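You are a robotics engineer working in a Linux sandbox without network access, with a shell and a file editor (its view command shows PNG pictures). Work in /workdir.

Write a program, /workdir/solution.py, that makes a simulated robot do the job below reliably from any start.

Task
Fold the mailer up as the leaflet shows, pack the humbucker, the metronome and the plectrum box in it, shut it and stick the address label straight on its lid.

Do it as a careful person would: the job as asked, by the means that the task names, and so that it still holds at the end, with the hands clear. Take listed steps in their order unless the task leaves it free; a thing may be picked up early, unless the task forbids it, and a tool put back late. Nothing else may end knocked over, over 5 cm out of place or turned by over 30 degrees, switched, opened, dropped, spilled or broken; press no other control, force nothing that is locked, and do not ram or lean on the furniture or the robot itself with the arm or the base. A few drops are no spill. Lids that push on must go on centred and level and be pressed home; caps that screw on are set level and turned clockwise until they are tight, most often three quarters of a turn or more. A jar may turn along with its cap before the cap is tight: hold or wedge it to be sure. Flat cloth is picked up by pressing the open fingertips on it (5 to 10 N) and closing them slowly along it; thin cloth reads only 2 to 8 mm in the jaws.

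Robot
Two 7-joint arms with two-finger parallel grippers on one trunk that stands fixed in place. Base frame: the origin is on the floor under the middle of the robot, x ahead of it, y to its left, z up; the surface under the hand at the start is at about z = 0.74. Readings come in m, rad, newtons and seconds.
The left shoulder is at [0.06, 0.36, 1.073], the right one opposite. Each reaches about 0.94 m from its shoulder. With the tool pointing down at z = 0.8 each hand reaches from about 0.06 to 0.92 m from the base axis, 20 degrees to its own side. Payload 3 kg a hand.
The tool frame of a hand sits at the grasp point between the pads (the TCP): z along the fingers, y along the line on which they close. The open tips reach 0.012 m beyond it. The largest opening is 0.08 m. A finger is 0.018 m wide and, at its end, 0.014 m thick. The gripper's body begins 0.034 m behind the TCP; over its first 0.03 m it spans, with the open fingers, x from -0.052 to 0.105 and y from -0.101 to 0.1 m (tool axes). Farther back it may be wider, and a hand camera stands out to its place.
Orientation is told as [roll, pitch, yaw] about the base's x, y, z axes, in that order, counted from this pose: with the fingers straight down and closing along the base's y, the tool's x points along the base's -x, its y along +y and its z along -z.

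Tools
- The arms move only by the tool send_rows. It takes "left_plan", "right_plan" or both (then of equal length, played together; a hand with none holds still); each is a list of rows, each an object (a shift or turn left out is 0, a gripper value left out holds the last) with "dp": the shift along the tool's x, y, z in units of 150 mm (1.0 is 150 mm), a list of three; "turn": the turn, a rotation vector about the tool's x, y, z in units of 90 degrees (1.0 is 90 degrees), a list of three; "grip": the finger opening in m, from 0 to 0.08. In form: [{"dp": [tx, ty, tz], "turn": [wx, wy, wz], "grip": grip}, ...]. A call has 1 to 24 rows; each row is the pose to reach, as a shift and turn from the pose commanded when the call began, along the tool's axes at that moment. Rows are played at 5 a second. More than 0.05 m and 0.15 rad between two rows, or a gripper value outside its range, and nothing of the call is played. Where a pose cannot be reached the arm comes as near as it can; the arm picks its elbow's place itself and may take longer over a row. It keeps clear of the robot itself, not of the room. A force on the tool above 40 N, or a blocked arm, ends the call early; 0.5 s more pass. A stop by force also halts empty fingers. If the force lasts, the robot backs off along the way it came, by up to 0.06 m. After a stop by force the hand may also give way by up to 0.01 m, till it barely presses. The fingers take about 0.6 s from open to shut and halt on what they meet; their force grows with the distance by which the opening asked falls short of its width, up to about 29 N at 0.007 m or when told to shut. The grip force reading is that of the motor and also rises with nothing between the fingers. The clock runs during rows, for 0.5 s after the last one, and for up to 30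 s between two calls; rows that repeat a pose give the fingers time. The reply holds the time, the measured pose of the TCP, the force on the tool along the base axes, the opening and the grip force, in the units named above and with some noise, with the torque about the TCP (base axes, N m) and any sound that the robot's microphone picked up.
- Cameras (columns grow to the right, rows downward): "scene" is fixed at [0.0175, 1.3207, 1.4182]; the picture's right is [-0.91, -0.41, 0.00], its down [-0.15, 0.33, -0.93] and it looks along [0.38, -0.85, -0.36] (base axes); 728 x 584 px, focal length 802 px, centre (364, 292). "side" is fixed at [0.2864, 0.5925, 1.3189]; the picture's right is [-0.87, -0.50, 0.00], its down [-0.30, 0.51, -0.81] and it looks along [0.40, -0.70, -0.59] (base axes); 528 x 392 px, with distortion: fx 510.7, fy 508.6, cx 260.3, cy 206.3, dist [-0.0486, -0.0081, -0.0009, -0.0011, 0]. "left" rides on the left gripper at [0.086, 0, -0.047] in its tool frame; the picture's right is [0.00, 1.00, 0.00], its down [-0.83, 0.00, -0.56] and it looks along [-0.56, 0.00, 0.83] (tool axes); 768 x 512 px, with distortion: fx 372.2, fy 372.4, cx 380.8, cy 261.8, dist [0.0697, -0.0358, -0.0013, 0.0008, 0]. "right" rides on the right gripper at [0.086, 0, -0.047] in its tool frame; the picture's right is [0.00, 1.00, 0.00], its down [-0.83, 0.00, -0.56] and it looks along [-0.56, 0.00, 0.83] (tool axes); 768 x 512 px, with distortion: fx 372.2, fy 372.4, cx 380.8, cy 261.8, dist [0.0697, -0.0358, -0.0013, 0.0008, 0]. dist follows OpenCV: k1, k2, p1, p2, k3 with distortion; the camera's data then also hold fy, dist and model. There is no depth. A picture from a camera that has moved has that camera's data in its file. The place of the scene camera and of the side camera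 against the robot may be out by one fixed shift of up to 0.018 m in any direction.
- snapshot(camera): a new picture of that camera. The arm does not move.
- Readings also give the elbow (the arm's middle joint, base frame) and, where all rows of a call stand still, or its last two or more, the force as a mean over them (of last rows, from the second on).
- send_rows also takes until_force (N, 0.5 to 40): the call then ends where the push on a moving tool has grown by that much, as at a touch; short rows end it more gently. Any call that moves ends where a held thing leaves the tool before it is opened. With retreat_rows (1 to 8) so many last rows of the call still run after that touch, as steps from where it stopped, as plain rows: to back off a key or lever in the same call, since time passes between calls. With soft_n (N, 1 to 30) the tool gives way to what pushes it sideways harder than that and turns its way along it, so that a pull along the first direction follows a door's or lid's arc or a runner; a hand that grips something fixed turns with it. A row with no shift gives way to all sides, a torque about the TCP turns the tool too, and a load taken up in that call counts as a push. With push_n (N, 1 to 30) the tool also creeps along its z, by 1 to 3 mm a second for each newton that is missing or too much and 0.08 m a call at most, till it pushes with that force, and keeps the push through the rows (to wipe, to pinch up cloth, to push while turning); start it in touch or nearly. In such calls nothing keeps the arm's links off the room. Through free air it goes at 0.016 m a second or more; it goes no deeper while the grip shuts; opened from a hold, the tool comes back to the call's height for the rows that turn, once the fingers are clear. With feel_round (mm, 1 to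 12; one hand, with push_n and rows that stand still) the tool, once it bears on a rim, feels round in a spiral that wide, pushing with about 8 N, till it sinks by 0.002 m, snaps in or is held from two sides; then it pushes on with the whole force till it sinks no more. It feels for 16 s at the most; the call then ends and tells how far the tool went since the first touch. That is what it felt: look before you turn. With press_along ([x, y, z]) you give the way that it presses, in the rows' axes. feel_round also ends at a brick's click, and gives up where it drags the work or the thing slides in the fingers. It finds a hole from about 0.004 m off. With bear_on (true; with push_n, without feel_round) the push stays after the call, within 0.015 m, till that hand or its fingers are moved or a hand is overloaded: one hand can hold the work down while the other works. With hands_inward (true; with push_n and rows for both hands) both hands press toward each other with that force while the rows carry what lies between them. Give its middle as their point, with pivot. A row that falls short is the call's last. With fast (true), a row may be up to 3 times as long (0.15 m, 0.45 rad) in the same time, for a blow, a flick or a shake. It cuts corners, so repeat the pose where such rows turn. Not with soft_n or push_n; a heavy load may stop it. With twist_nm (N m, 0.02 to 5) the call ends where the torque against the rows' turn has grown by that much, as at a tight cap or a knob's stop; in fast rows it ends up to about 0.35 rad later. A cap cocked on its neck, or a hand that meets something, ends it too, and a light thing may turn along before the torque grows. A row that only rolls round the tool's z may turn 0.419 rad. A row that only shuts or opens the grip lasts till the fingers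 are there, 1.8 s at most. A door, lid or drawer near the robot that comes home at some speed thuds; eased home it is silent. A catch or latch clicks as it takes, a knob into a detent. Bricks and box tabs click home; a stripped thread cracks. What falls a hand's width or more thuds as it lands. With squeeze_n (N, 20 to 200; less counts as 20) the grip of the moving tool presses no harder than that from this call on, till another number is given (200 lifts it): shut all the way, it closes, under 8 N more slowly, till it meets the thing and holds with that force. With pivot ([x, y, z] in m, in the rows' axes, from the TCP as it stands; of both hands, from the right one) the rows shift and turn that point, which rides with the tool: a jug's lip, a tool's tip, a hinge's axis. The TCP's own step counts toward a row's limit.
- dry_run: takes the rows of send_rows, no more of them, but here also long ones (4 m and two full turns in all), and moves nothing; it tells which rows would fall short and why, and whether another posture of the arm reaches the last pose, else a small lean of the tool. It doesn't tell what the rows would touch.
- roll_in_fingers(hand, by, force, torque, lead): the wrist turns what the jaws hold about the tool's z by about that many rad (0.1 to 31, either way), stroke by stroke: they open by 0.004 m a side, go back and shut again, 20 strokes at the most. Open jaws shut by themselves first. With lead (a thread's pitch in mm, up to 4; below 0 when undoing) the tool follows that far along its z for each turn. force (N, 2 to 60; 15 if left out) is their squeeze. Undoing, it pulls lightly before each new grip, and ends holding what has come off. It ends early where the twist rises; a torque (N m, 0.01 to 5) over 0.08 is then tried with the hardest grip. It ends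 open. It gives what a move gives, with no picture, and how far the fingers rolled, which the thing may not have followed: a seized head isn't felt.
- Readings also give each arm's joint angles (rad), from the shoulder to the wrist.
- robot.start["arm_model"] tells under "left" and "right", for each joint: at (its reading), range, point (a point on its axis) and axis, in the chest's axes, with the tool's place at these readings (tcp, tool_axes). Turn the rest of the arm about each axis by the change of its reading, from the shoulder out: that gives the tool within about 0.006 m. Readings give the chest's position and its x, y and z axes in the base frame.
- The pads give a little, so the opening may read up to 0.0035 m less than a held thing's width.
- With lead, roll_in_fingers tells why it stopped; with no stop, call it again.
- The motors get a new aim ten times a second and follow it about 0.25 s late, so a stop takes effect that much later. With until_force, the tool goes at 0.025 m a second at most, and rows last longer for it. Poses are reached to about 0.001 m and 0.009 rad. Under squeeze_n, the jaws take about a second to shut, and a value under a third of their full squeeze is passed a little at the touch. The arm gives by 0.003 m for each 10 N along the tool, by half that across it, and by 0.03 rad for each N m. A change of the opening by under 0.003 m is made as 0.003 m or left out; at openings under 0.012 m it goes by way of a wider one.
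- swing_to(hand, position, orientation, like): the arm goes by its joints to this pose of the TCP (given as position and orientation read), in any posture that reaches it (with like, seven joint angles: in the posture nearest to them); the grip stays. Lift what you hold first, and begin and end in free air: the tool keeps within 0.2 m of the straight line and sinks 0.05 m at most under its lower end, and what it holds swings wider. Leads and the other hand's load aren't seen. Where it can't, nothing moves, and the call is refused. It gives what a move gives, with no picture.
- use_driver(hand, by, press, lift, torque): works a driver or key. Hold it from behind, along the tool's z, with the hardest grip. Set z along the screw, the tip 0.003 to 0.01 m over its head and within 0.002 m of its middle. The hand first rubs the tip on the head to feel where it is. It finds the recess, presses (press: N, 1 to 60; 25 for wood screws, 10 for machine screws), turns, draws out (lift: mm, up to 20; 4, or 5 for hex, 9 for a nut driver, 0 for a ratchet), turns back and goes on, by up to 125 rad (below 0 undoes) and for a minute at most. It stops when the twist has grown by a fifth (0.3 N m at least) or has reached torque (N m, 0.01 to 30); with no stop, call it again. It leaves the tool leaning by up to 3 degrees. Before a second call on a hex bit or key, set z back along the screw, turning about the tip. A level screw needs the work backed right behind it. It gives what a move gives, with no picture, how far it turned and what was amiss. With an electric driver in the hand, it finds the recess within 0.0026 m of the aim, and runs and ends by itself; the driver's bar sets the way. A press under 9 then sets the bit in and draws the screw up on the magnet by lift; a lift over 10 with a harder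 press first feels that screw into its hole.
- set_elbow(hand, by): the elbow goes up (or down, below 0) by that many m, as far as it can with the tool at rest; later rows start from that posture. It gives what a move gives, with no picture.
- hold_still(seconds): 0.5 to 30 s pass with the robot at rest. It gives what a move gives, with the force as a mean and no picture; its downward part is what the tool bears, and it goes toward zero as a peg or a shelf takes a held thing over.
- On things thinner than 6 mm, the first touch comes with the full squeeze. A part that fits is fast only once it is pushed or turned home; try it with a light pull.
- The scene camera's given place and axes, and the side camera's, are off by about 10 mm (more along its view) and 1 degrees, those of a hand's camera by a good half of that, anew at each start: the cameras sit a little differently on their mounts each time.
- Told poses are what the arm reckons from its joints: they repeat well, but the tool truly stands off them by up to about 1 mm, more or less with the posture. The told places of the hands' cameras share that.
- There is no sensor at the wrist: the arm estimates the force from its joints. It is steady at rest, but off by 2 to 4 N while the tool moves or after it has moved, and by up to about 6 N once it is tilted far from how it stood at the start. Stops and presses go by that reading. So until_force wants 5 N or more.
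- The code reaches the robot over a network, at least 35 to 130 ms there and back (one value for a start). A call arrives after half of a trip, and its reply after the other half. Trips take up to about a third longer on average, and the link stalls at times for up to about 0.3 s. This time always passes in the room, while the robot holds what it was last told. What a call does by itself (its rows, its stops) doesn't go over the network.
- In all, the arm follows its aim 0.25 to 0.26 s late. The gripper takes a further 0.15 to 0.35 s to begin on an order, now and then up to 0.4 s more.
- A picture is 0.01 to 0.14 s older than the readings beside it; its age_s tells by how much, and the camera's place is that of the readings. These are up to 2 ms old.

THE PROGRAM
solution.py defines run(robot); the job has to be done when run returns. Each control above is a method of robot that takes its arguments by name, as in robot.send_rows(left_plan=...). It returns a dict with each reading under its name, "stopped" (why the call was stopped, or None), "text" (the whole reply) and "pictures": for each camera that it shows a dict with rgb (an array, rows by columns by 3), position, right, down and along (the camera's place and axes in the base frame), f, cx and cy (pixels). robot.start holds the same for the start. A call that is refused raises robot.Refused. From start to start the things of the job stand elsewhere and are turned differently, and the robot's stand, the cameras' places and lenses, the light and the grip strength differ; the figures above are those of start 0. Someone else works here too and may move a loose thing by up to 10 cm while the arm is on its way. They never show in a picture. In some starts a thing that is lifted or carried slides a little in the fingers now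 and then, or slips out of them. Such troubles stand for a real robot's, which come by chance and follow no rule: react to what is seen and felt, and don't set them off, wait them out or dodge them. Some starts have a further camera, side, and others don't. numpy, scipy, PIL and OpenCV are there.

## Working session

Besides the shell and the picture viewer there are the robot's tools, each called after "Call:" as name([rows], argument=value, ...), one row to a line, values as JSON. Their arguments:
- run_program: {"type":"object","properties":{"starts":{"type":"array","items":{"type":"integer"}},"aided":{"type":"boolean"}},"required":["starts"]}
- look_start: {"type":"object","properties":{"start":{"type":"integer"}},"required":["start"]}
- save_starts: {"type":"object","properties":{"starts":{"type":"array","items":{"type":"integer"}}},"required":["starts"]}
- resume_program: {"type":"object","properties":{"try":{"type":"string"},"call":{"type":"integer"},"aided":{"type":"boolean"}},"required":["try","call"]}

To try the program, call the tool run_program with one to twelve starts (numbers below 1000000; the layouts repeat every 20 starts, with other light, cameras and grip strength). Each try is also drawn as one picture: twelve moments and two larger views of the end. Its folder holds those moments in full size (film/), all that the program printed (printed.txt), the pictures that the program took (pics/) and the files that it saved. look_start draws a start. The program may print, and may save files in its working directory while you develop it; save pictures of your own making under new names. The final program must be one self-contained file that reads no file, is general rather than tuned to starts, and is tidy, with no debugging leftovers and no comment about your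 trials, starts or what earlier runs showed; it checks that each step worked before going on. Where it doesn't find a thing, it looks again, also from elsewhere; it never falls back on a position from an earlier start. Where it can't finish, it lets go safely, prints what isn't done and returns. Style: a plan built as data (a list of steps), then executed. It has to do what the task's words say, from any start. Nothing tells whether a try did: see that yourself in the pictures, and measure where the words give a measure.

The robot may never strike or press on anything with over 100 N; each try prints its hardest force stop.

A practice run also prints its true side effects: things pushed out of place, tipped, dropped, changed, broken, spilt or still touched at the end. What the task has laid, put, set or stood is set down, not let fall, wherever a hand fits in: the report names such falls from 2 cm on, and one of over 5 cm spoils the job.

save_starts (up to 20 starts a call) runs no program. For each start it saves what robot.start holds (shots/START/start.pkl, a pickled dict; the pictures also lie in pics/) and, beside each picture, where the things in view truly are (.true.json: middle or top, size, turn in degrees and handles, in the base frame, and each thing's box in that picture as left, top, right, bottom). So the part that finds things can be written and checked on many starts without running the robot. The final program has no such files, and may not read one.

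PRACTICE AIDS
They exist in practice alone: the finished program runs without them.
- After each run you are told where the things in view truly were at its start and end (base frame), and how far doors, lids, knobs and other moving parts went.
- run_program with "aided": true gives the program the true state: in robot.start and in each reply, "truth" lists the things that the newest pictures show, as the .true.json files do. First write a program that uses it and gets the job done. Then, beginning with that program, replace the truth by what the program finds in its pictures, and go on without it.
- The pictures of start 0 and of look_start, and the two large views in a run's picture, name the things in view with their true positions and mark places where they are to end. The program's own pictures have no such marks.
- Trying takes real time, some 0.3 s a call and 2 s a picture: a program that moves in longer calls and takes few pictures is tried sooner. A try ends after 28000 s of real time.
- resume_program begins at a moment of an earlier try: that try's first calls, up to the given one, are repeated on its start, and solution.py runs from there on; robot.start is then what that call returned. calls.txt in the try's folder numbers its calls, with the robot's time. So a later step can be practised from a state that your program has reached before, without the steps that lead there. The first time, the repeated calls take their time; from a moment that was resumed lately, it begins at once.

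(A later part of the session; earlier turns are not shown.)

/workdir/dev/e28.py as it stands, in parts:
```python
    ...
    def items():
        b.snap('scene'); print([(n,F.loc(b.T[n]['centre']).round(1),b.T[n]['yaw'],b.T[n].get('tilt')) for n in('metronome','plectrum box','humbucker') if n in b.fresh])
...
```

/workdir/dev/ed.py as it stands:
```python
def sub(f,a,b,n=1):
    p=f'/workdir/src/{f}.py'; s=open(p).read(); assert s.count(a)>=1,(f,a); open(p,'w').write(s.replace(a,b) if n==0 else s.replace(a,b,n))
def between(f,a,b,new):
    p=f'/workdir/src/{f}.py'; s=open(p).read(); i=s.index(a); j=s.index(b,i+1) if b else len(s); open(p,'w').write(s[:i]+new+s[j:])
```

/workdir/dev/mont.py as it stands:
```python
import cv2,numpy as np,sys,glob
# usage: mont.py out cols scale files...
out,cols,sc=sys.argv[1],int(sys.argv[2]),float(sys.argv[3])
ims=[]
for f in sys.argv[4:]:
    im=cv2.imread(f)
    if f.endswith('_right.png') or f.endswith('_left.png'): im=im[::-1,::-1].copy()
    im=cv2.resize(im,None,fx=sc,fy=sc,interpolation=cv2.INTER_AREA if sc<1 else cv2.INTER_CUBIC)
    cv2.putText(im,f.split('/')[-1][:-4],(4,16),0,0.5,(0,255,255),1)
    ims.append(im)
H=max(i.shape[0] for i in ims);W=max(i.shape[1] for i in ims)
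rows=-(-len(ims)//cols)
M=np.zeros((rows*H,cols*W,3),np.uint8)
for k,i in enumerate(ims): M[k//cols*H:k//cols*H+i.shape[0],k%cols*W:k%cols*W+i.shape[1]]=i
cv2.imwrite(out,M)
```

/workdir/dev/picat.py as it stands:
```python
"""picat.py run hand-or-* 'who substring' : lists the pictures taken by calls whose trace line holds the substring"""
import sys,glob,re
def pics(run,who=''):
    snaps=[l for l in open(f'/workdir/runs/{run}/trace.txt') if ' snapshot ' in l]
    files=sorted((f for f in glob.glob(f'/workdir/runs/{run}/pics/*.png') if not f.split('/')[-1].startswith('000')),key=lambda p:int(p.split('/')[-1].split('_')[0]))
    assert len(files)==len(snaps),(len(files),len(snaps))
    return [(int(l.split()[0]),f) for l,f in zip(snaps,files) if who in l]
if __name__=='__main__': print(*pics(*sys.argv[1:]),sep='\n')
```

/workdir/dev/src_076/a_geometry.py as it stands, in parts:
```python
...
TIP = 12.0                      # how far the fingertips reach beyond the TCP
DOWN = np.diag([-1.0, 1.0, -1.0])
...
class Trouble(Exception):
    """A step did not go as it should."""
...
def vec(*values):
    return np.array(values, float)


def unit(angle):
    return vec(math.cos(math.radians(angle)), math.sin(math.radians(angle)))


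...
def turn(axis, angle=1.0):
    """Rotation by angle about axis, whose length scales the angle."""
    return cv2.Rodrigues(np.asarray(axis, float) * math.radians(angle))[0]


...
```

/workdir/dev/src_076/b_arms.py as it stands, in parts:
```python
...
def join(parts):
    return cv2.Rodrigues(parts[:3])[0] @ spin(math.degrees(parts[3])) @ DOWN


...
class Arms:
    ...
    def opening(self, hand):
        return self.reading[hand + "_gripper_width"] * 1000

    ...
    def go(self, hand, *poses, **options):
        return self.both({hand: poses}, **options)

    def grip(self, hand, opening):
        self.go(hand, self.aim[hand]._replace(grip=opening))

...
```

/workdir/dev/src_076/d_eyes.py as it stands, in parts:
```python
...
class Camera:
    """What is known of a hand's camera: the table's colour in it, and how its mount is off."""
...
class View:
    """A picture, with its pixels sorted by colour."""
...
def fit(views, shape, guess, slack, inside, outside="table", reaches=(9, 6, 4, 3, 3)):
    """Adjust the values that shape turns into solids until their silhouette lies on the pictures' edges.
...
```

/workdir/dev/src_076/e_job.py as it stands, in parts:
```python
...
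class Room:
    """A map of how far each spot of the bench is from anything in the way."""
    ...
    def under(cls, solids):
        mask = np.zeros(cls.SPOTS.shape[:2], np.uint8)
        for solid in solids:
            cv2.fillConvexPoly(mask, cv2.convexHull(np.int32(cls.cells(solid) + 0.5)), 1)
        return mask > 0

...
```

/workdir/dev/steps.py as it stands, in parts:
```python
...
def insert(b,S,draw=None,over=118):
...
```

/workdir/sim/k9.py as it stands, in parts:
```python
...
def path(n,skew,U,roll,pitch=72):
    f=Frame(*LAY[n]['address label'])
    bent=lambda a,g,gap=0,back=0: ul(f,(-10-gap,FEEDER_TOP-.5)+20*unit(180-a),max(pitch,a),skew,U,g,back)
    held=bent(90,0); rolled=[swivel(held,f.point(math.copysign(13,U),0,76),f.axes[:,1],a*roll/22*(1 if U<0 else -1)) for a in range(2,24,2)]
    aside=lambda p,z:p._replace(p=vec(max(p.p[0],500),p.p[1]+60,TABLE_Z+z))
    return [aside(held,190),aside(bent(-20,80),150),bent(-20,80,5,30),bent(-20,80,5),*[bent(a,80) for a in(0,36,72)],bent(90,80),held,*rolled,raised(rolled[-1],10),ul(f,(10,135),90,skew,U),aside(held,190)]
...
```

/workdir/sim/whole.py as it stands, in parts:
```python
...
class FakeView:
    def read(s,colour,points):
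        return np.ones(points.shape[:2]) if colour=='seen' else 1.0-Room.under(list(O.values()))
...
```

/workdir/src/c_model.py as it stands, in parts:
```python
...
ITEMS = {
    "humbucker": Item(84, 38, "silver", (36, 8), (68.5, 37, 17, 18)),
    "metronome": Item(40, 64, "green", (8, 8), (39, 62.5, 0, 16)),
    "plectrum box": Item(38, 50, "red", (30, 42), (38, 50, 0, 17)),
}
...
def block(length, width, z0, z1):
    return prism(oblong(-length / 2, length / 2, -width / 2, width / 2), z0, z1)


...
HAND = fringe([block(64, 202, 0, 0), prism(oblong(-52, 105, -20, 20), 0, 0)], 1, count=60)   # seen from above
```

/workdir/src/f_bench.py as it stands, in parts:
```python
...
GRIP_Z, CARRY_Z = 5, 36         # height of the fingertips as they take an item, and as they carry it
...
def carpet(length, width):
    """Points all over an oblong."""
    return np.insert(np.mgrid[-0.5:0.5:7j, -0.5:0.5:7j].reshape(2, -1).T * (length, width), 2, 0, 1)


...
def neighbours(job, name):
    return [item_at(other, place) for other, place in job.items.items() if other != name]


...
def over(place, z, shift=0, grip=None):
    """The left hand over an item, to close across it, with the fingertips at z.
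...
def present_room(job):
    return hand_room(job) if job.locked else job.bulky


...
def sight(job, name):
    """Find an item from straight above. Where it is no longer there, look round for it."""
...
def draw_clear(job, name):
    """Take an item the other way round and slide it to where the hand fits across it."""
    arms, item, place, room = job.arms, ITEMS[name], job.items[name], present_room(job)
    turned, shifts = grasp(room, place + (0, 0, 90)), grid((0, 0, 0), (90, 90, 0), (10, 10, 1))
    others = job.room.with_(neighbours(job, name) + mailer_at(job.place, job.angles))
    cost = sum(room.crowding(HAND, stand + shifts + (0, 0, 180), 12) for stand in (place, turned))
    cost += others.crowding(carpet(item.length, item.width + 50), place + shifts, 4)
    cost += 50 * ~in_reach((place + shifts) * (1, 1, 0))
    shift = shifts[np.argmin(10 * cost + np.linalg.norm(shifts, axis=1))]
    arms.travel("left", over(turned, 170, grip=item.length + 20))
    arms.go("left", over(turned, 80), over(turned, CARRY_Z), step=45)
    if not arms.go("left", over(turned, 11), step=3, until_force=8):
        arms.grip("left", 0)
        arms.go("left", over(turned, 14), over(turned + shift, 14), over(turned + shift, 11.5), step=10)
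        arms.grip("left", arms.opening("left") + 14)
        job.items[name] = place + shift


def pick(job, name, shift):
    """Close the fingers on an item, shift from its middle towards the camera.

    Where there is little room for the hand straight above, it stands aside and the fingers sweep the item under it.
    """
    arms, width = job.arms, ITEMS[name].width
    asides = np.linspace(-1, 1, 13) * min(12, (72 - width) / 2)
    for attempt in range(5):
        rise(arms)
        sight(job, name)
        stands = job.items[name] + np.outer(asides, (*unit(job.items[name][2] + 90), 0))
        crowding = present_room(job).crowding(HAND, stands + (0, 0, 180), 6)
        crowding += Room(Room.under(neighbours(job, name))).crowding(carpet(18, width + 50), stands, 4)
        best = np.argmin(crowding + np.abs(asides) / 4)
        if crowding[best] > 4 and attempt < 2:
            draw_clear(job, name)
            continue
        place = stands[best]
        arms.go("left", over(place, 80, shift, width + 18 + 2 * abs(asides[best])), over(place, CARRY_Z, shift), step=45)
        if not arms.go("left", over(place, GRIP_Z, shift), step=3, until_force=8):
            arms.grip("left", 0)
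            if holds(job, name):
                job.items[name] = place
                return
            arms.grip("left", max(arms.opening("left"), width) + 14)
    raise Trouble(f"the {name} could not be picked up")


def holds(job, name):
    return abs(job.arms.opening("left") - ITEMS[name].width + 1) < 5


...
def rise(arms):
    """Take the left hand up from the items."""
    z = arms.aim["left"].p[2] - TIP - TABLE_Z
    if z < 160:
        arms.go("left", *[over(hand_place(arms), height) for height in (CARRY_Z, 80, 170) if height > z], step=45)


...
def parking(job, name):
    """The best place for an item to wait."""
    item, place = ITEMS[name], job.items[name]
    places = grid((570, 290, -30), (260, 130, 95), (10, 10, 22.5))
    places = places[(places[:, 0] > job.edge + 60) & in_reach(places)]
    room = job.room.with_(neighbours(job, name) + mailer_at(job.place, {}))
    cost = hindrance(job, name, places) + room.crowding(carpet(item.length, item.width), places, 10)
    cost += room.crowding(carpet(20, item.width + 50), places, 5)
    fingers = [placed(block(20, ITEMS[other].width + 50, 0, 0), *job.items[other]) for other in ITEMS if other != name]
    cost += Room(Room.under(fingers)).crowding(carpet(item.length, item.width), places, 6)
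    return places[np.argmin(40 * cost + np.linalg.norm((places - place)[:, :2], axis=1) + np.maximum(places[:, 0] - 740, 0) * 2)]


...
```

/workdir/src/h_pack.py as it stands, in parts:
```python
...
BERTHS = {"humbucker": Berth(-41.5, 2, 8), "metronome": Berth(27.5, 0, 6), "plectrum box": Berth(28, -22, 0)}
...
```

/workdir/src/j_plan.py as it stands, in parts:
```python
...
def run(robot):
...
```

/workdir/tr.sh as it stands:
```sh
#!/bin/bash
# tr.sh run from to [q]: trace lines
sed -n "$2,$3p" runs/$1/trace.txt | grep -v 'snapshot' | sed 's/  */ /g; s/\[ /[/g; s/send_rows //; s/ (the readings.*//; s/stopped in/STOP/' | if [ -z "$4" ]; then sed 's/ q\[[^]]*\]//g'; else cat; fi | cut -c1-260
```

```bash
cd /workdir; for s in 101 102 113 117; do echo "--- $s"; grep -v '^ *$' runs/077_start$s/printed.txt | sed -n '5,200p' | tr -d "'" | cut -c1-150; done
```

```text
--- 101
== 1 trial (call 41, t 45)
   humb t+1.0 w37.8 [51] rel [-8.8  0.1  6.1] yaw -0 tilt 0
   humb t+4.4 w37.8 [56] rel [-8.7 -0.2  6.4] yaw -0 tilt 0
   humb t+10.1 w37.8 [64] rel [-9.2 -0.6  6.5] yaw -0 tilt 0
       [w37.8, w37.8, w37.8, w37.8, w37.8, w37.8, w37.8, w37.8, w37.8, w37.8, w37.8, w37.8]
   [82] in_hand_trial: stopped in row 1 (left hand): the held thing left the tool; the commanded pose is now the measured one
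   metr t+1.0 w63.4 [75] rel [-6.7 -0.5  7.4] yaw 0 tilt 0
   metr t+4.4 w63.4 [80] rel [-6.9  0.4  7.8] yaw 0 tilt 0
       [w63.4, w63.4, w63.4, w63.4, w63.4, w63.6, w0.0]
   plec t+1.0 w48.5 [95] rel [ 0.3 -0.2  8.1] yaw -0 tilt 0
   plec t+4.3 w48.5 [100] rel [-0.4 -0.8  8.1] yaw -0 tilt 0
   plec t+10.0 w48.5 [108] rel [-0.9 -0.5  7.5] yaw -0 tilt 0
       [w48.5, w48.5, w48.5, w48.5, w48.5, w48.5, w48.5, w48.5, w48.5, w48.5, w48.5, w48.5]
   humb t+1.0 w37.8 [121] rel [-8.3 -0.1  6.6] yaw 0 tilt 0
   humb t+4.4 w37.8 [126] rel [-8.  -0.   6.4] yaw 0 tilt 0
   humb t+10.2 w37.8 [134] rel [-8.3  0.2  7.3] yaw 0 tilt 0
       [w37.8, w37.8, w37.8, w37.8, w37.8, w37.8, w37.8, w37.8, w37.8, w37.8, w37.8, w37.8]
   metr t+1.0 w63.4 [145] rel [-5.7 -0.3  8.4] yaw 0 tilt 0
   metr t+4.4 w63.4 [150] rel [-6.4 -0.2  7.5] yaw 0 tilt 0
   metr t+10.3 w63.4 [158] rel [-6.1  0.1  8.5] yaw 0 tilt 0
       [w63.4, w63.4, w63.4, w63.4, w63.4, w63.4, w63.4, w63.4, w63.4, w63.4, w63.4, w63.4]
   plec t+1.0 w48.5 [171] rel [-0.6  0.1  7.2] yaw -0 tilt 0
   plec t+4.4 w48.5 [176] rel [-0.5  0.2  7.1] yaw -0 tilt 0
   plec t+10.4 w48.5 [184] rel [-1.  -0.6  8. ] yaw -0 tilt 0
       [w48.5, w48.5, w48.5, w48.5, w48.5, w48.5, w48.5, w48.5, w48.5, w48.5, w48.5, w48.5]
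   humb t+1.0 w37.8 [197] rel [-9.  -0.2  5.9] yaw 0 tilt 0
   humb t+4.7 w37.8 [202] rel [-9.4  1.1  6.4] yaw 0 tilt 0
   humb t+10.4 w37.8 [210] rel [-9.5  0.3  6.3] yaw 0 tilt 0
       [w37.8, w37.8, w37.8, w37.8, w37.8, w37.8, w37.8, w37.8, w37.8, w37.8, w37.8, w37.8]
   metr t+1.0 w63.4 [221] rel [-6.7  0.1  7.4] yaw 0 tilt 0
   metr t+4.3 w63.4 [226] rel [-6.7 -0.3  8.4] yaw 0 tilt 0
   metr t+10.2 w63.4 [234] rel [-7.   0.3  8. ] yaw 0 tilt 0
       [w63.4, w63.4, w63.4, w63.4, w63.4, w63.4, w63.4, w63.4, w63.4, w63.4, w63.4, w63.4]
   plec t+1.0 w48.5 [247] rel [-0.3 -0.5  8.4] yaw -0 tilt 0
   plec t+4.3 w48.5 [252] rel [-0.9 -0.5  7.6] yaw -0 tilt 0
   plec t+10.0 w48.5 [260] rel [-1.2 -0.7  7.6] yaw -0 tilt 0
       [w48.5, w48.5, w48.5, w48.5, w48.5, w48.5, w48.5, w48.5, w48.5, w48.5, w48.5, w48.5]
   humb t+1.0 w37.8 [273] rel [-8.2 -0.3  6. ] yaw 0 tilt 0
   humb t+4.4 w37.8 [278] rel [-7.8 -0.1  7. ] yaw 0 tilt 0
   humb t+10.2 w37.8 [286] rel [-9.1 -0.2  7.5] yaw 0 tilt 0
       [w37.8, w37.8, w37.8, w37.8, w37.8, w37.8, w37.8, w37.8, w37.8, w37.8, w37.8, w37.8]
   metr t+1.0 w63.2 [297] rel [-6.8 -0.   9.2] yaw 0 tilt 0
   metr t+4.5 w63.2 [302] rel [-6.3  0.2  9.7] yaw 0 tilt 0
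   metr t+10.5 w63.2 [310] rel [-6.7 -0.2  8.6] yaw 0 tilt 0
       [w63.2, w63.2, w63.2, w63.2, w63.2, w63.2, w63.2, w63.2, w63.2, w63.2, w63.2, w63.2]
   plec t+1.0 w48.5 [333] rel [-1.   0.1  7.7] yaw -0 tilt 0
   plec t+4.6 w48.5 [338] rel [-0.7 -0.7  7.2] yaw -0 tilt 0
   plec t+10.3 w48.5 [346] rel [-1.  -0.1  8.9] yaw -0 tilt 0
       [w48.5, w48.5, w48.5, w48.5, w48.5, w48.5, w48.5, w48.5, w48.5, w48.5, w48.5, w48.5]
   mailer [521.4 -16.4 -91.5] err [ 0.4  0.6 -0.5]  | 
The mailer is packed, shut and labelled.
--- 102
== 1 trial (call 41, t 45)
   humb t+1.0 w37.7 [51] rel [-8.7 -0.8  6.9] yaw -0 tilt 0
   humb t+4.3 w37.7 [56] rel [-7.9 -0.7  6.9] yaw -0 tilt 0
   humb t+10.0 w37.7 [64] rel [-8.  -0.6  6.8] yaw -0 tilt 0
       [w37.7, w37.7, w37.7, w37.7, w37.7, w37.7, w37.7, w37.7, w37.7, w37.7, w37.7, w37.7]
   metr t+1.0 w63.6 [77] rel [-5.1 -0.4  7.3] yaw -0 tilt 0
   metr t+4.3 w63.6 [82] rel [-5.9 -0.2  7.8] yaw -0 tilt 0
   metr t+9.9 w63.6 [90] rel [-5.1  0.1  8.8] yaw -0 tilt 0
       [w63.6, w63.6, w63.6, w63.6, w63.6, w63.6, w63.6, w63.6, w63.6, w63.6, w63.6, w63.6]
   plec t+1.0 w48.6 [103] rel [-0.2 -0.1  7.8] yaw 0 tilt 0
   plec t+4.4 w48.6 [108] rel [-1.2 -0.8  7.4] yaw 0 tilt 0
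   plec t+10.1 w48.6 [116] rel [-0.9 -0.7  7.4] yaw 0 tilt 0
       [w48.6, w48.6, w48.6, w48.6, w48.6, w48.6, w48.6, w48.6, w48.6, w48.6, w48.6, w48.6]
   humb t+1.0 w37.7 [129] rel [-8.2 -0.8  6.4] yaw -1 tilt 0
   humb t+4.2 w37.7 [134] rel [-8.1 -0.6  6. ] yaw -1 tilt 0
   humb t+9.9 w37.7 [142] rel [-8.1 -1.   6.6] yaw -1 tilt 0
       [w37.7, w37.7, w37.7, w37.7, w37.7, w37.7, w37.7, w37.7, w37.7, w37.7, w37.7, w37.7]
   metr t+1.0 w63.2 [155] rel [-6.3 -0.4  8. ] yaw -0 tilt 0
   metr t+4.2 w63.2 [160] rel [-5.5 -0.2  7.9] yaw -0 tilt 0
   metr t+9.9 w63.2 [168] rel [-6.8 -0.8  7.9] yaw -0 tilt 0
       [w63.2, w63.2, w63.2, w63.2, w63.2, w63.2, w63.2, w63.2, w63.2, w63.2, w63.2, w63.2]
   plec t+1.0 w48.6 [181] rel [-0.7 -0.8  7.6] yaw 0 tilt 0
   plec t+4.4 w48.6 [186] rel [-0.6 -0.8  7.6] yaw 0 tilt 0
   plec t+10.6 w48.6 [194] rel [-1.4 -0.6  8.5] yaw 0 tilt 0
       [w48.6, w48.6, w48.6, w48.6, w48.6, w48.6, w48.6, w48.6, w48.6, w48.6, w48.6, w48.6]
   humb t+1.0 w37.7 [207] rel [-7.4 -0.3  6. ] yaw -1 tilt 0
   humb t+4.3 w37.7 [212] rel [-7.7 -0.2  7. ] yaw -1 tilt 0
   humb t+10.0 w37.7 [220] rel [-7.3 -0.   6.2] yaw -1 tilt 0
       [w37.7, w37.7, w37.7, w37.7, w37.7, w37.7, w37.7, w37.7, w37.7, w37.7, w37.7, w37.7]
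   metr t+1.0 w63.2 [233] rel [-6.2 -0.2  7.6] yaw -0 tilt 0
   metr t+4.3 w63.2 [238] rel [-6.1 -0.3  7.9] yaw -0 tilt 0
   metr t+9.9 w63.2 [246] rel [-5.5 -0.4  6.9] yaw -0 tilt 0
       [w63.2, w63.2, w63.2, w63.2, w63.2, w63.2, w63.2, w63.2, w63.2, w63.2, w63.2, w63.2]
   plec t+1.0 w49.0 [259] rel [-1.1 -0.9  8.1] yaw 0 tilt 0
   plec t+4.3 w49.0 [264] rel [-0.8 -0.5  7.6] yaw 0 tilt 0
   plec t+10.1 w49.0 [272] rel [-0.4 -0.6  8.5] yaw 0 tilt 0
       [w49.0, w49.0, w49.0, w49.0, w49.0, w49.0, w49.0, w49.0, w49.0, w49.0, w49.0, w49.0]
   humb t+1.0 w37.7 [285] rel [-9.  -0.4  6.6] yaw -1 tilt 0
   humb t+4.4 w37.7 [290] rel [-9.3 -0.8  7.1] yaw -1 tilt 0
   humb t+10.5 w37.7 [298] rel [-8.5 -0.9  6.9] yaw -1 tilt 0
       [w37.7, w37.7, w37.7, w37.7, w37.7, w37.7, w37.7, w37.7, w37.7, w37.7, w37.7, w37.7]
   metr t+1.0 w63.2 [311] rel [-6.5 -0.2  7.9] yaw -1 tilt 0
   metr t+4.2 w63.2 [316] rel [-6.3 -0.1  8. ] yaw -1 tilt 0
   metr t+10.2 w63.2 [324] rel [-6.4 -0.5  8.4] yaw -1 tilt 0
       [w63.2, w63.2, w63.2, w63.2, w63.2, w63.2, w63.2, w63.2, w63.2, w63.2, w63.2, w63.2]
   plec t+1.0 w48.6 [337] rel [-0.  -0.6  8.4] yaw 0 tilt 0
   plec t+4.9 w48.6 [342] rel [-0.4 -0.2  8.4] yaw 0 tilt 0
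   plec t+11.6 w48.6 [350] rel [-0.3 -0.2  8.7] yaw 0 tilt 0
       [w48.6, w48.6, w48.6, w48.6, w48.6, w48.6, w48.6, w48.6, w48.6, w48.6, w48.6, w48.6]
   [351] in_hand_trial/put_down:  left hand out of reach, approached as far as the arm can: row 12 (row 12: the arm is stretched; short by 0.004 m and
Trouble while trying to trial: a pose is out of reach
   [353] back_off:  left hand out of reach, approached as far as the arm can: row 16 (row 16: the arm is stretched; short by 0.008 m and 0.0 rad)
   mailer [535.6 -42.4 113.5] err [ 0.6 -0.4  0.5]  | 
The mailer is packed, shut and labelled.
--- 113
== 1 trial (call 41, t 45)
   humb t+1.0 w37.8 [51] rel [-8.9  0.3  5.8] yaw 0 tilt 0
   humb t+4.3 w37.8 [56] rel [-9.3  0.4  6.2] yaw 0 tilt 0
   humb t+9.9 w37.8 [64] rel [-8.7  0.8  6.8] yaw 0 tilt 0
       [w37.8, w37.8, w37.8, w37.8, w37.8, w37.8, w37.8, w37.8, w37.8, w37.8, w37.8, w37.8]
Trouble while trying to trial: the metronome could not be picked up
   mailer [ 513.8   22.7 -116.3] err [-0.2 -0.3 -0.3]  | 
The mailer is packed, shut and labelled.
--- 117
== 1 trial (call 41, t 46)
   humb t+1.1 w37.7 [62] rel [-8.5  0.2  6.1] yaw -1 tilt 0
   humb t+4.6 w37.7 [67] rel [-8.8  0.   5.6] yaw -1 tilt 0
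   humb t+10.7 w37.7 [75] rel [-8.1  0.3  6.5] yaw -1 tilt 0
       [w37.7, w37.7, w37.7, w37.7, w37.7, w37.7, w37.7, w37.7, w37.7, w37.7, w37.7, w37.7]
   metr t+1.1 w63.4 [88] rel [-5.7  0.5  7.5] yaw 1 tilt 0
   metr t+4.6 w63.4 [93] rel [-5.6  0.1  7.5] yaw 1 tilt 0
   metr t+10.5 w63.4 [101] rel [-4.9  0.8  7.9] yaw 1 tilt 0
       [w63.4, w63.4, w63.4, w63.4, w63.4, w63.4, w63.4, w63.4, w63.4, w63.4, w63.4, w63.4]
   plec t+1.1 w48.6 [114] rel [-0.3 -0.1  8.1] yaw -0 tilt 0
   plec t+4.7 w48.6 [119] rel [-1.2  0.2  8. ] yaw -0 tilt 0
   plec t+10.7 w48.6 [127] rel [-0.7  0.1  8.3] yaw -0 tilt 0
       [w48.6, w48.6, w48.6, w48.6, w48.6, w48.6, w48.6, w48.6, w48.6, w48.6, w48.6, w48.6]
   humb t+1.1 w37.7 [138] rel [-8.6 -0.1  7.7] yaw -0 tilt 0
   humb t+4.5 w37.7 [143] rel [-9.8  0.3  6.8] yaw -0 tilt 0
   humb t+10.5 w37.7 [151] rel [-8.8 -0.   7.5] yaw -0 tilt 0
       [w37.7, w37.7, w37.7, w37.7, w37.7, w37.7, w37.7, w37.7, w37.7, w37.7, w37.7, w37.7]
   metr t+1.0 w63.4 [164] rel [-6.5  0.4  8. ] yaw 0 tilt 0
   metr t+4.6 w63.4 [169] rel [-6.9  0.5  8. ] yaw 0 tilt 0
   metr t+11.1 w63.4 [177] rel [-6.6  0.1  8. ] yaw 0 tilt 0
       [w63.4, w63.4, w63.4, w63.4, w63.4, w63.4, w63.4, w63.4, w63.4, w63.4, w63.4, w63.4]
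   plec t+1.1 w48.6 [190] rel [-1.5  0.4  7.7] yaw -0 tilt 0
   plec t+4.5 w48.6 [195] rel [-1.4  0.4  7.9] yaw -0 tilt 0
   plec t+10.7 w48.6 [203] rel [-0.8  0.3  8. ] yaw -0 tilt 0
       [w48.6, w48.6, w48.6, w48.6, w48.6, w48.6, w48.6, w48.6, w48.6, w48.6, w48.6, w48.6]
   mailer [646.7 -35.5 134.3] err [ 0.7 -0.5  0.3]  | 
The mailer is packed, shut and labelled.
```

```bash
cd /workdir && sed -n 1,5p runs/077_start113/printed.txt | cut -c1-300; ./tr.sh 077_start113 64 100 | sed 's/ R p.*//' | cut -c1-150; ./tr.sh 077_start101 78 88 | sed 's/ R p.*w80.0//; s/ R p.*w79.9//' | cut -c1-190; python3 dev/picat.py 077_start113 sight
```

```text
== 0 find the things (call 0, t 0)
   mailer [ 513.8   22.7 -116.3] err [-0.2 -0.3 -0.3]  | 
   humb [409.1 291.6 -27.4] true [411. 292. -28.] metr [518.6 319.2 -53. ] true [ 520.  319. -143.] plec [691.3 202.6  23.8] true [693. 203. -66.] addr [ 586.8 -297.8 -105.7] true [ 588. -298. -106.]
   edge 349.0 {'front': array([424.,  40., -90.]), 'left': array([510.,  10., -90.]), 'right': array([510., 120., -90.]), 'packing': array([510.,  60., -90.])} [array([-2.9, -3. ,  0.4,  0. ,  0.1,  0.4]), array([ 4.1,  1.5, -2.9, -0.1,  0.3,  0.3])]
== 1 trial (call 41, t 45)
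65 in_hand_trial/put_down t=76.0 L p[428.1 295.7 756.7] F[0.6 -0.5 -0.3] w37.8
66 in_hand_trial/put_down/grip t=77.2 L p[427.9 296.1 755.6] F[0. -0.4 -0.3] w51.9
67 in_hand_trial/put_down/rise t=78.6 L p[427.6 296.1 921.4] F[-0.4 -0.3 -1.1] w51.9
68 in_hand_trial/pick/sight/views_from/travel t=80.0 L p[518.9 319.6 921.3] F[0.2 0. -1.5] w79.8
69 hold_still in_hand_trial/pick/sight/views_from/wait t=81.1 L p[518.6 319.5 921.2] F[0.2 0.2 -1.7] w79.8
71 in_hand_trial/pick t=82.7 L p[515.3 325. 787.8] F[1.1 0.7 -0.3] w79.8
72 in_hand_trial/pick t=84.7 L p[515.5 324.9 772.9] F[-0.2 0.8 -0.1] w79.8
73 in_hand_trial/pick/rise t=86.1 L p[515.9 324.4 921.5] F[0.1 -0.5 -2. ] w79.8
74 in_hand_trial/pick/sight/views_from/travel t=87.0 L p[519.2 320.2 922.1] F[-0.3 -0.3 -1.5] w79.8
75 hold_still in_hand_trial/pick/sight/views_from/wait t=88.1 L p[519.3 320.2 922.1] F[-0.2 -0.3 -1.5] w79.8
77 in_hand_trial/pick t=89.7 L p[515.4 325.2 788.3] F[-1.1 -0.2 -0.8] w79.8
78 in_hand_trial/pick t=91.7 L p[515.8 324.9 773. ] F[-0.3 -0.1 -0.9] w79.8
79 in_hand_trial/pick/rise t=93.1 L p[514.5 325.2 921.8] F[0.1 -0.4 -1.1] w79.8
80 in_hand_trial/pick/sight/views_from/travel t=93.9 L p[518.7 319.8 922.3] F[0.1 0.8 -0.2] w79.8
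81 hold_still in_hand_trial/pick/sight/views_from/wait t=95.2 L p[518.5 319.9 922. ] F[0.1 0.7 -0.2] w79.8
83 in_hand_trial/pick t=96.8 L p[514.6 324.6 787.9] F[-1.3 0.4 -0.9] w79.8
84 in_hand_trial/pick t=98.9 L p[515.4 324.6 773.2] F[-0.5 0.9 -0.3] w79.8
85 in_hand_trial/pick/rise t=100.4 L p[514.9 324.3 921.9] F[-1.1 0.5 -0.9] w79.8
86 in_hand_trial/pick/sight/views_from/travel t=101.2 L p[519.7 319.5 922.5] F[-0.5 0.9 -0.5] w79.8
87 hold_still in_hand_trial/pick/sight/views_from/wait t=102.3 L p[519.6 319.5 922.4] F[-0.6 1. -0.6] w79.8
89 in_hand_trial/pick t=104.1 L p[515.5 324.3 787.5] F[0.3 -0.9 -1.9] w79.8
90 in_hand_trial/pick t=106.2 L p[515.9 324.8 773. ] F[0.2 -0.2 -0.7] w79.8
91 in_hand_trial/pick/rise t=107.5 L p[515.2 324.2 921.8] F[-0.9 -0.5 -0.6] w79.8
92 in_hand_trial/pick/sight/views_from/travel t=108.3 L p[519.1 319.9 921.9] F[-1.6 -0.8 -0.6] w79.8
93 hold_still in_hand_trial/pick/sight/views_from/wait t=109.5 L p[519. 320. 921.9] F[-1.6 -0.8 -0.6] w79.8
95 in_hand_trial/pick t=111.1 L p[515.5 324.3 788.2] F[-1.7 0.3 0.3] w79.8
96 in_hand_trial/pick t=113.2 L p[516.1 325.3 773. ] F[-0.7 0.6 -0.6] w79.8
97 back_off t=114.0 L p[514.9 325.2 775.9] F[-0.8 0.7 -0.5] w79.8
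98 back_off t=117.8 L p[515.5 325. 999.6] F[-0.3 0.2 -1.3] w79.8
99 back_off t=118.5 L p[515.5 324.8 999.7] F[-0.3 0.2 -1.1] w79.8
100 back_off t=120.3 L p[515.4 324.8 999.8] F[-0.5 0.3 -0.9] w79.8
78 in_hand_trial t=89.5 L p[657. 224.1 798.1] F[-1.7 0.1 -1.2] w63.4 
79 in_hand_trial t=90.2 L p[632.6 224. 787.8] F[0.8 0. 0.3] w63.4 
81 in_hand_trial t=91.3 L p[657.3 223.6 798. ] F[-1.4 1.6 0.6] w63.6 
82 in_hand_trial t=92.2 L p[635.8 223.8 789.8] F[1.1 -0.1 1.6] w13.4 STOP row 1 (left hand): the held thing left the tool; the commanded pose is now the measured one
83 in_hand_trial t=93.0 L p[632.8 224.3 788.3] F[-0.4 -0.5 1.3] w0.0 
84 in_hand_trial/put_down/grip t=94.4 L p[632.8 224.3 788.3] F[-0.6 -0.6 1.4] w78.3 
85 in_hand_trial/put_down/rise t=95.7 L p[631.7 225. 921.9] F[0.7 0.2 0.9] w78.3 
86 swing_to in_hand_trial/pick/sight/views_from/travel/swing t=98.9 L p[736.8 343.3 921.8] F[0.2 0.1 -0.2] w78.3 
87 hold_still in_hand_trial/pick/sight/views_from/travel/swing/wait t=100.0 L p[736.8 343.2 921.9] F[0.3 0. 0.1] w78.3 
88 in_hand_trial/pick/sight/views_from/travel/swing t=100.8 L p[736.8 343.1 921.9] F[0. 0.9 -0.3] w78.3 
(46, '/workdir/runs/077_start113/pics/054_left.png')
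(70, '/workdir/runs/077_start113/pics/082_left.png')
(76, '/workdir/runs/077_start113/pics/090_left.png')
(82, '/workdir/runs/077_start113/pics/097_left.png')
(88, '/workdir/runs/077_start113/pics/104_left.png')
(94, '/workdir/runs/077_start113/pics/111_left.png')
```

```bash
cd /workdir && python3 - <<'EOF'
import sys; sys.path.insert(0,'dev'); from picat import pics
import subprocess
a=[f for c,f in pics('077_start113','sight')][1:3]
b=[f for c,f in pics('077_start101','') if c in(51,75,80,95)]
subprocess.run(['python3','dev/mont.py','v/a.png','2','0.9',*a,*b])
EOF
grep -n "^72 " runs/077_start113/calls.txt | cut -c1-400; sed -n 72,73p runs/077_start113/calls.txt | cut -c1-600
```

```text
72:72 84.7 s send_rows
72 84.7 s send_rows
73 86.1 s send_rows
```

View /workdir/v/a.png

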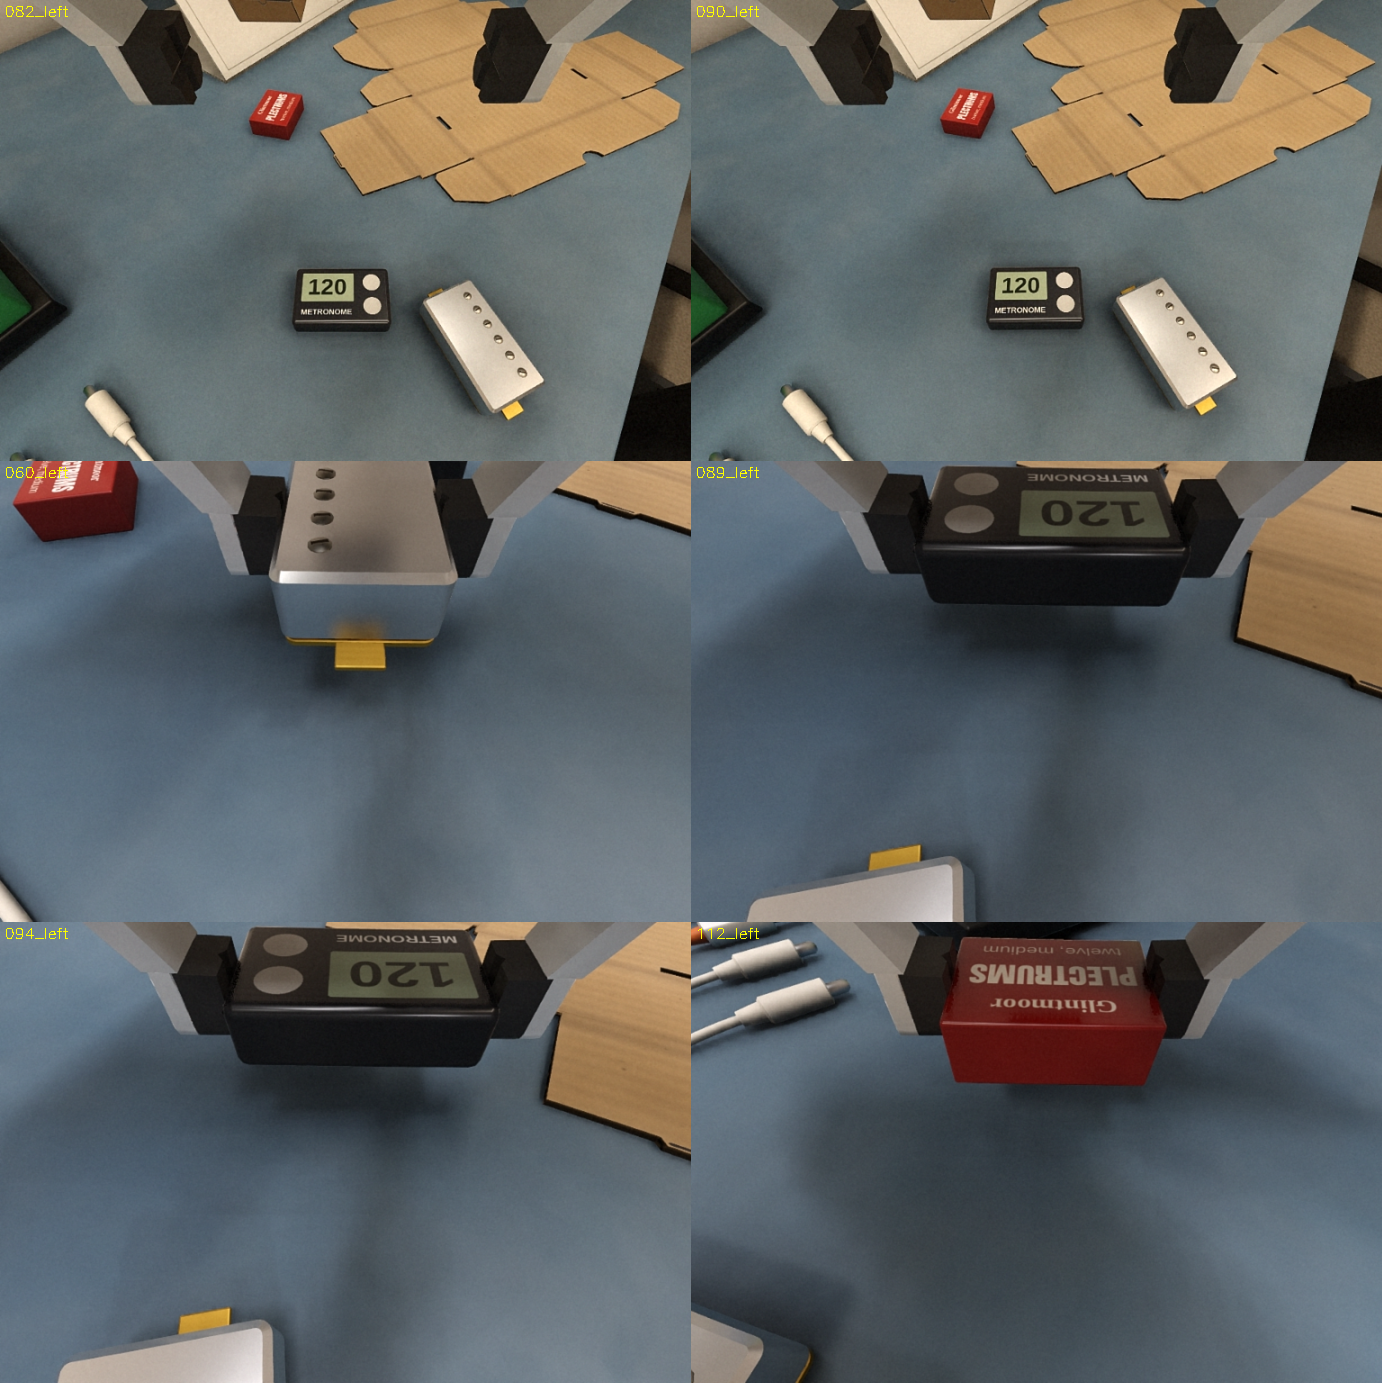

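```bash
cd /workdir && python3 - <<'EOF'
exec(open('/workdir/dev/ed.py').read())
between('f_bench','    arms, width = job.arms, ITEMS[name].width\n    asides','def holds(','''    arms, width, blocked = job.arms, ITEMS[name].width, False
    asides = np.linspace(-1, 1, 13) * min(12, (72 - width) / 2)
    for attempt in range(6):
        rise(arms)
        sight(job, name)
        stands = job.items[name] + np.outer(asides, (*unit(job.items[name][2] + 90), 0))
        crowding = present_room(job).crowding(HAND, stands + (0, 0, 180), 6)
        crowding += Room(Room.under(neighbours(job, name))).crowding(carpet(18, width + 52), [job.items[name]], 8)
        best = np.argmin(crowding + np.abs(asides) / 4)
        if blocked or crowding[best] > 4 and attempt < 2:
            draw_clear(job, name)
            blocked = False
            continue
        place = stands[best]
        arms.go("left", over(place, 80, shift, width + 18 + 2 * abs(asides[best])), over(place, CARRY_Z, shift), step=45)
        blocked = arms.go("left", over(place, GRIP_Z, shift), step=3, until_force=8)
        if not blocked:
            arms.grip("left", 0)
            if holds(job, name):
                job.items[name] = place
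                return
            arms.grip("left", max(arms.opening("left"), width) + 14)
    raise Trouble(f"the {name} could not be picked up")


''')
sub('f_bench','others.crowding(carpet(item.length, item.width + 50), place + shifts, 4)','others.crowding(carpet(item.length, item.width + 52), place + shifts, 10)')
sub('f_bench','room.crowding(carpet(20, item.width + 50), places, 5)','room.crowding(carpet(20, item.width + 52), places, 8)')
sub('f_bench','block(20, ITEMS[other].width + 50, 0, 0)','block(20, ITEMS[other].width + 52, 0, 0)')
sub('f_bench','carpet(item.length, item.width), places, 6)','carpet(item.length, item.width), places, 10)')
EOF
cat > dev/inhand.py <<'EOF'
import sys,glob,json,pickle,re; sys.path.insert(0,'/workdir/dev'); from picat import pics
exec(''.join(open(f).read() for f in sorted(glob.glob('/workdir/src/[a-j]_*.py'))))
np.set_printoptions(precision=1,suppress=True,linewidth=200)
def load(f,cam,w):
    d=json.load(open(f[:-4]+'.json')); d=d.get('camera',d); d['rgb']=cv2.imread(f)[...,::-1].copy(); return View(cam,d,w)
for run in ('077_start101','077_start102','077_start113','077_start117'):
    st=pickle.load(open(f'/workdir/runs/{run}/state1.pkl','rb'))[0]; cam=Camera.__new__(Camera); cam.__dict__.update(st['cameras']['left'])
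    P=dict(pics(run)); res={}
    for l in open(f'/workdir/runs/{run}/printed.txt'):
        m=re.match(r'   (\w+) t\+\S+ w(\S+) \[(\d+)\]',l)
        if not m: continue
        name=next(k for k in ITEMS if k[:4]==m[1]); v=load(P[int(m[3])],cam,float(m[2])); shift=BERTHS[name].shift
        A=np.array([(0,1,0),(-.829,0,-.559),(-.559,0,.829)]); R=v.axes@A; p=v.place-R@vec(86,0,-47)
        solid=block(*ITEMS[name].shown)+(shift,0,-GRIP_Z-TIP); out=[]
        for p0,d0 in((0,0),(25,0),(0,6)):
            def shape(x): return [p+(solid@turn((0,1,0),x[0]+p0).T-(0,0,x[1]+d0))@(R@DOWN).T]
            x,share=fit([v],shape,(0,0),(20,8),'thing','ground',(40,20,10,6,4)); out+=[*x,share*10]
        res.setdefault(name,[]).append(out)
    for k,o in res.items(): print(run,k[:4],len(o),np.min(o,0),np.max(o,0))
EOF
python3 dev/inhand.py
```

```text
077_start101 humb 12 [-3.2  0.5  8.5 -0.  -0.8  0.   4.7 -2.   5.8] [-1.4  1.2  9.5  5.3  0.6  0.9 27.7 10.9  7.4]
077_start101 metr 11 [ -0.7   1.7   8.8 -25.7   1.7   8.7  -0.7  -4.3   8.8] [  0.6   3.7   9.6 -24.4   3.7   9.6   0.6  -2.3   9.6]
077_start101 plec 12 [ -1.4   2.5   5.9 -10.4   4.    6.7  14.6  -2.    6.7] [ 15.    4.3   7.7 -10.    4.9   7.2  15.   -1.1   7.2]
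077_start102 humb 12 [-2.4  0.6  8.5 -1.9 -0.5  0.9  5.  -1.9  4.5] [-1.8  0.9 10.   2.6  0.1  1.2 13.1  2.3  9.3]
077_start102 metr 12 [ -2.5   1.8   8.8 -26.6   1.8   5.2  -2.7  -4.2   8.8] [  3.    2.6   9.8 -20.2   2.7   9.7   3.   -3.4   9.8]
077_start102 plec 12 [ -9.7   1.9   5.3 -11.    4.2   4.6  14.   -1.8   4.5] [ -2.8   3.1   9.3 -10.7   5.2   7.5  14.2  -0.8   7.4]
077_start113 humb 3 [ -6.2  -3.2   0.8  -0.8  -0.6   0.4 -14.6   6.2   3.9] [ 10.1   2.7   1.3   4.   -0.    1.1 -14.    6.4   4.1]
077_start117 humb 6 [-1.   0.9  3.8 -1.6 -0.8  0.  -1.  -5.   3.5] [ 1.2  2.5  7.1  8.4  6.7  1.1  1.3 -3.4  6.5]
077_start117 metr 6 [ -0.3   1.5   9.5 -25.2   1.5   9.5  -0.3  -4.5   9.5] [  1.    2.6   9.6 -24.    2.6   9.6   1.   -3.4   9.6]
077_start117 plec 6 [ -0.5   1.8   9.  -17.7   2.3   5.5  -0.5  -4.2   5.4] [-0.   2.   9.3 -6.9  4.4  6.7 18.  -1.6  9.1]
```

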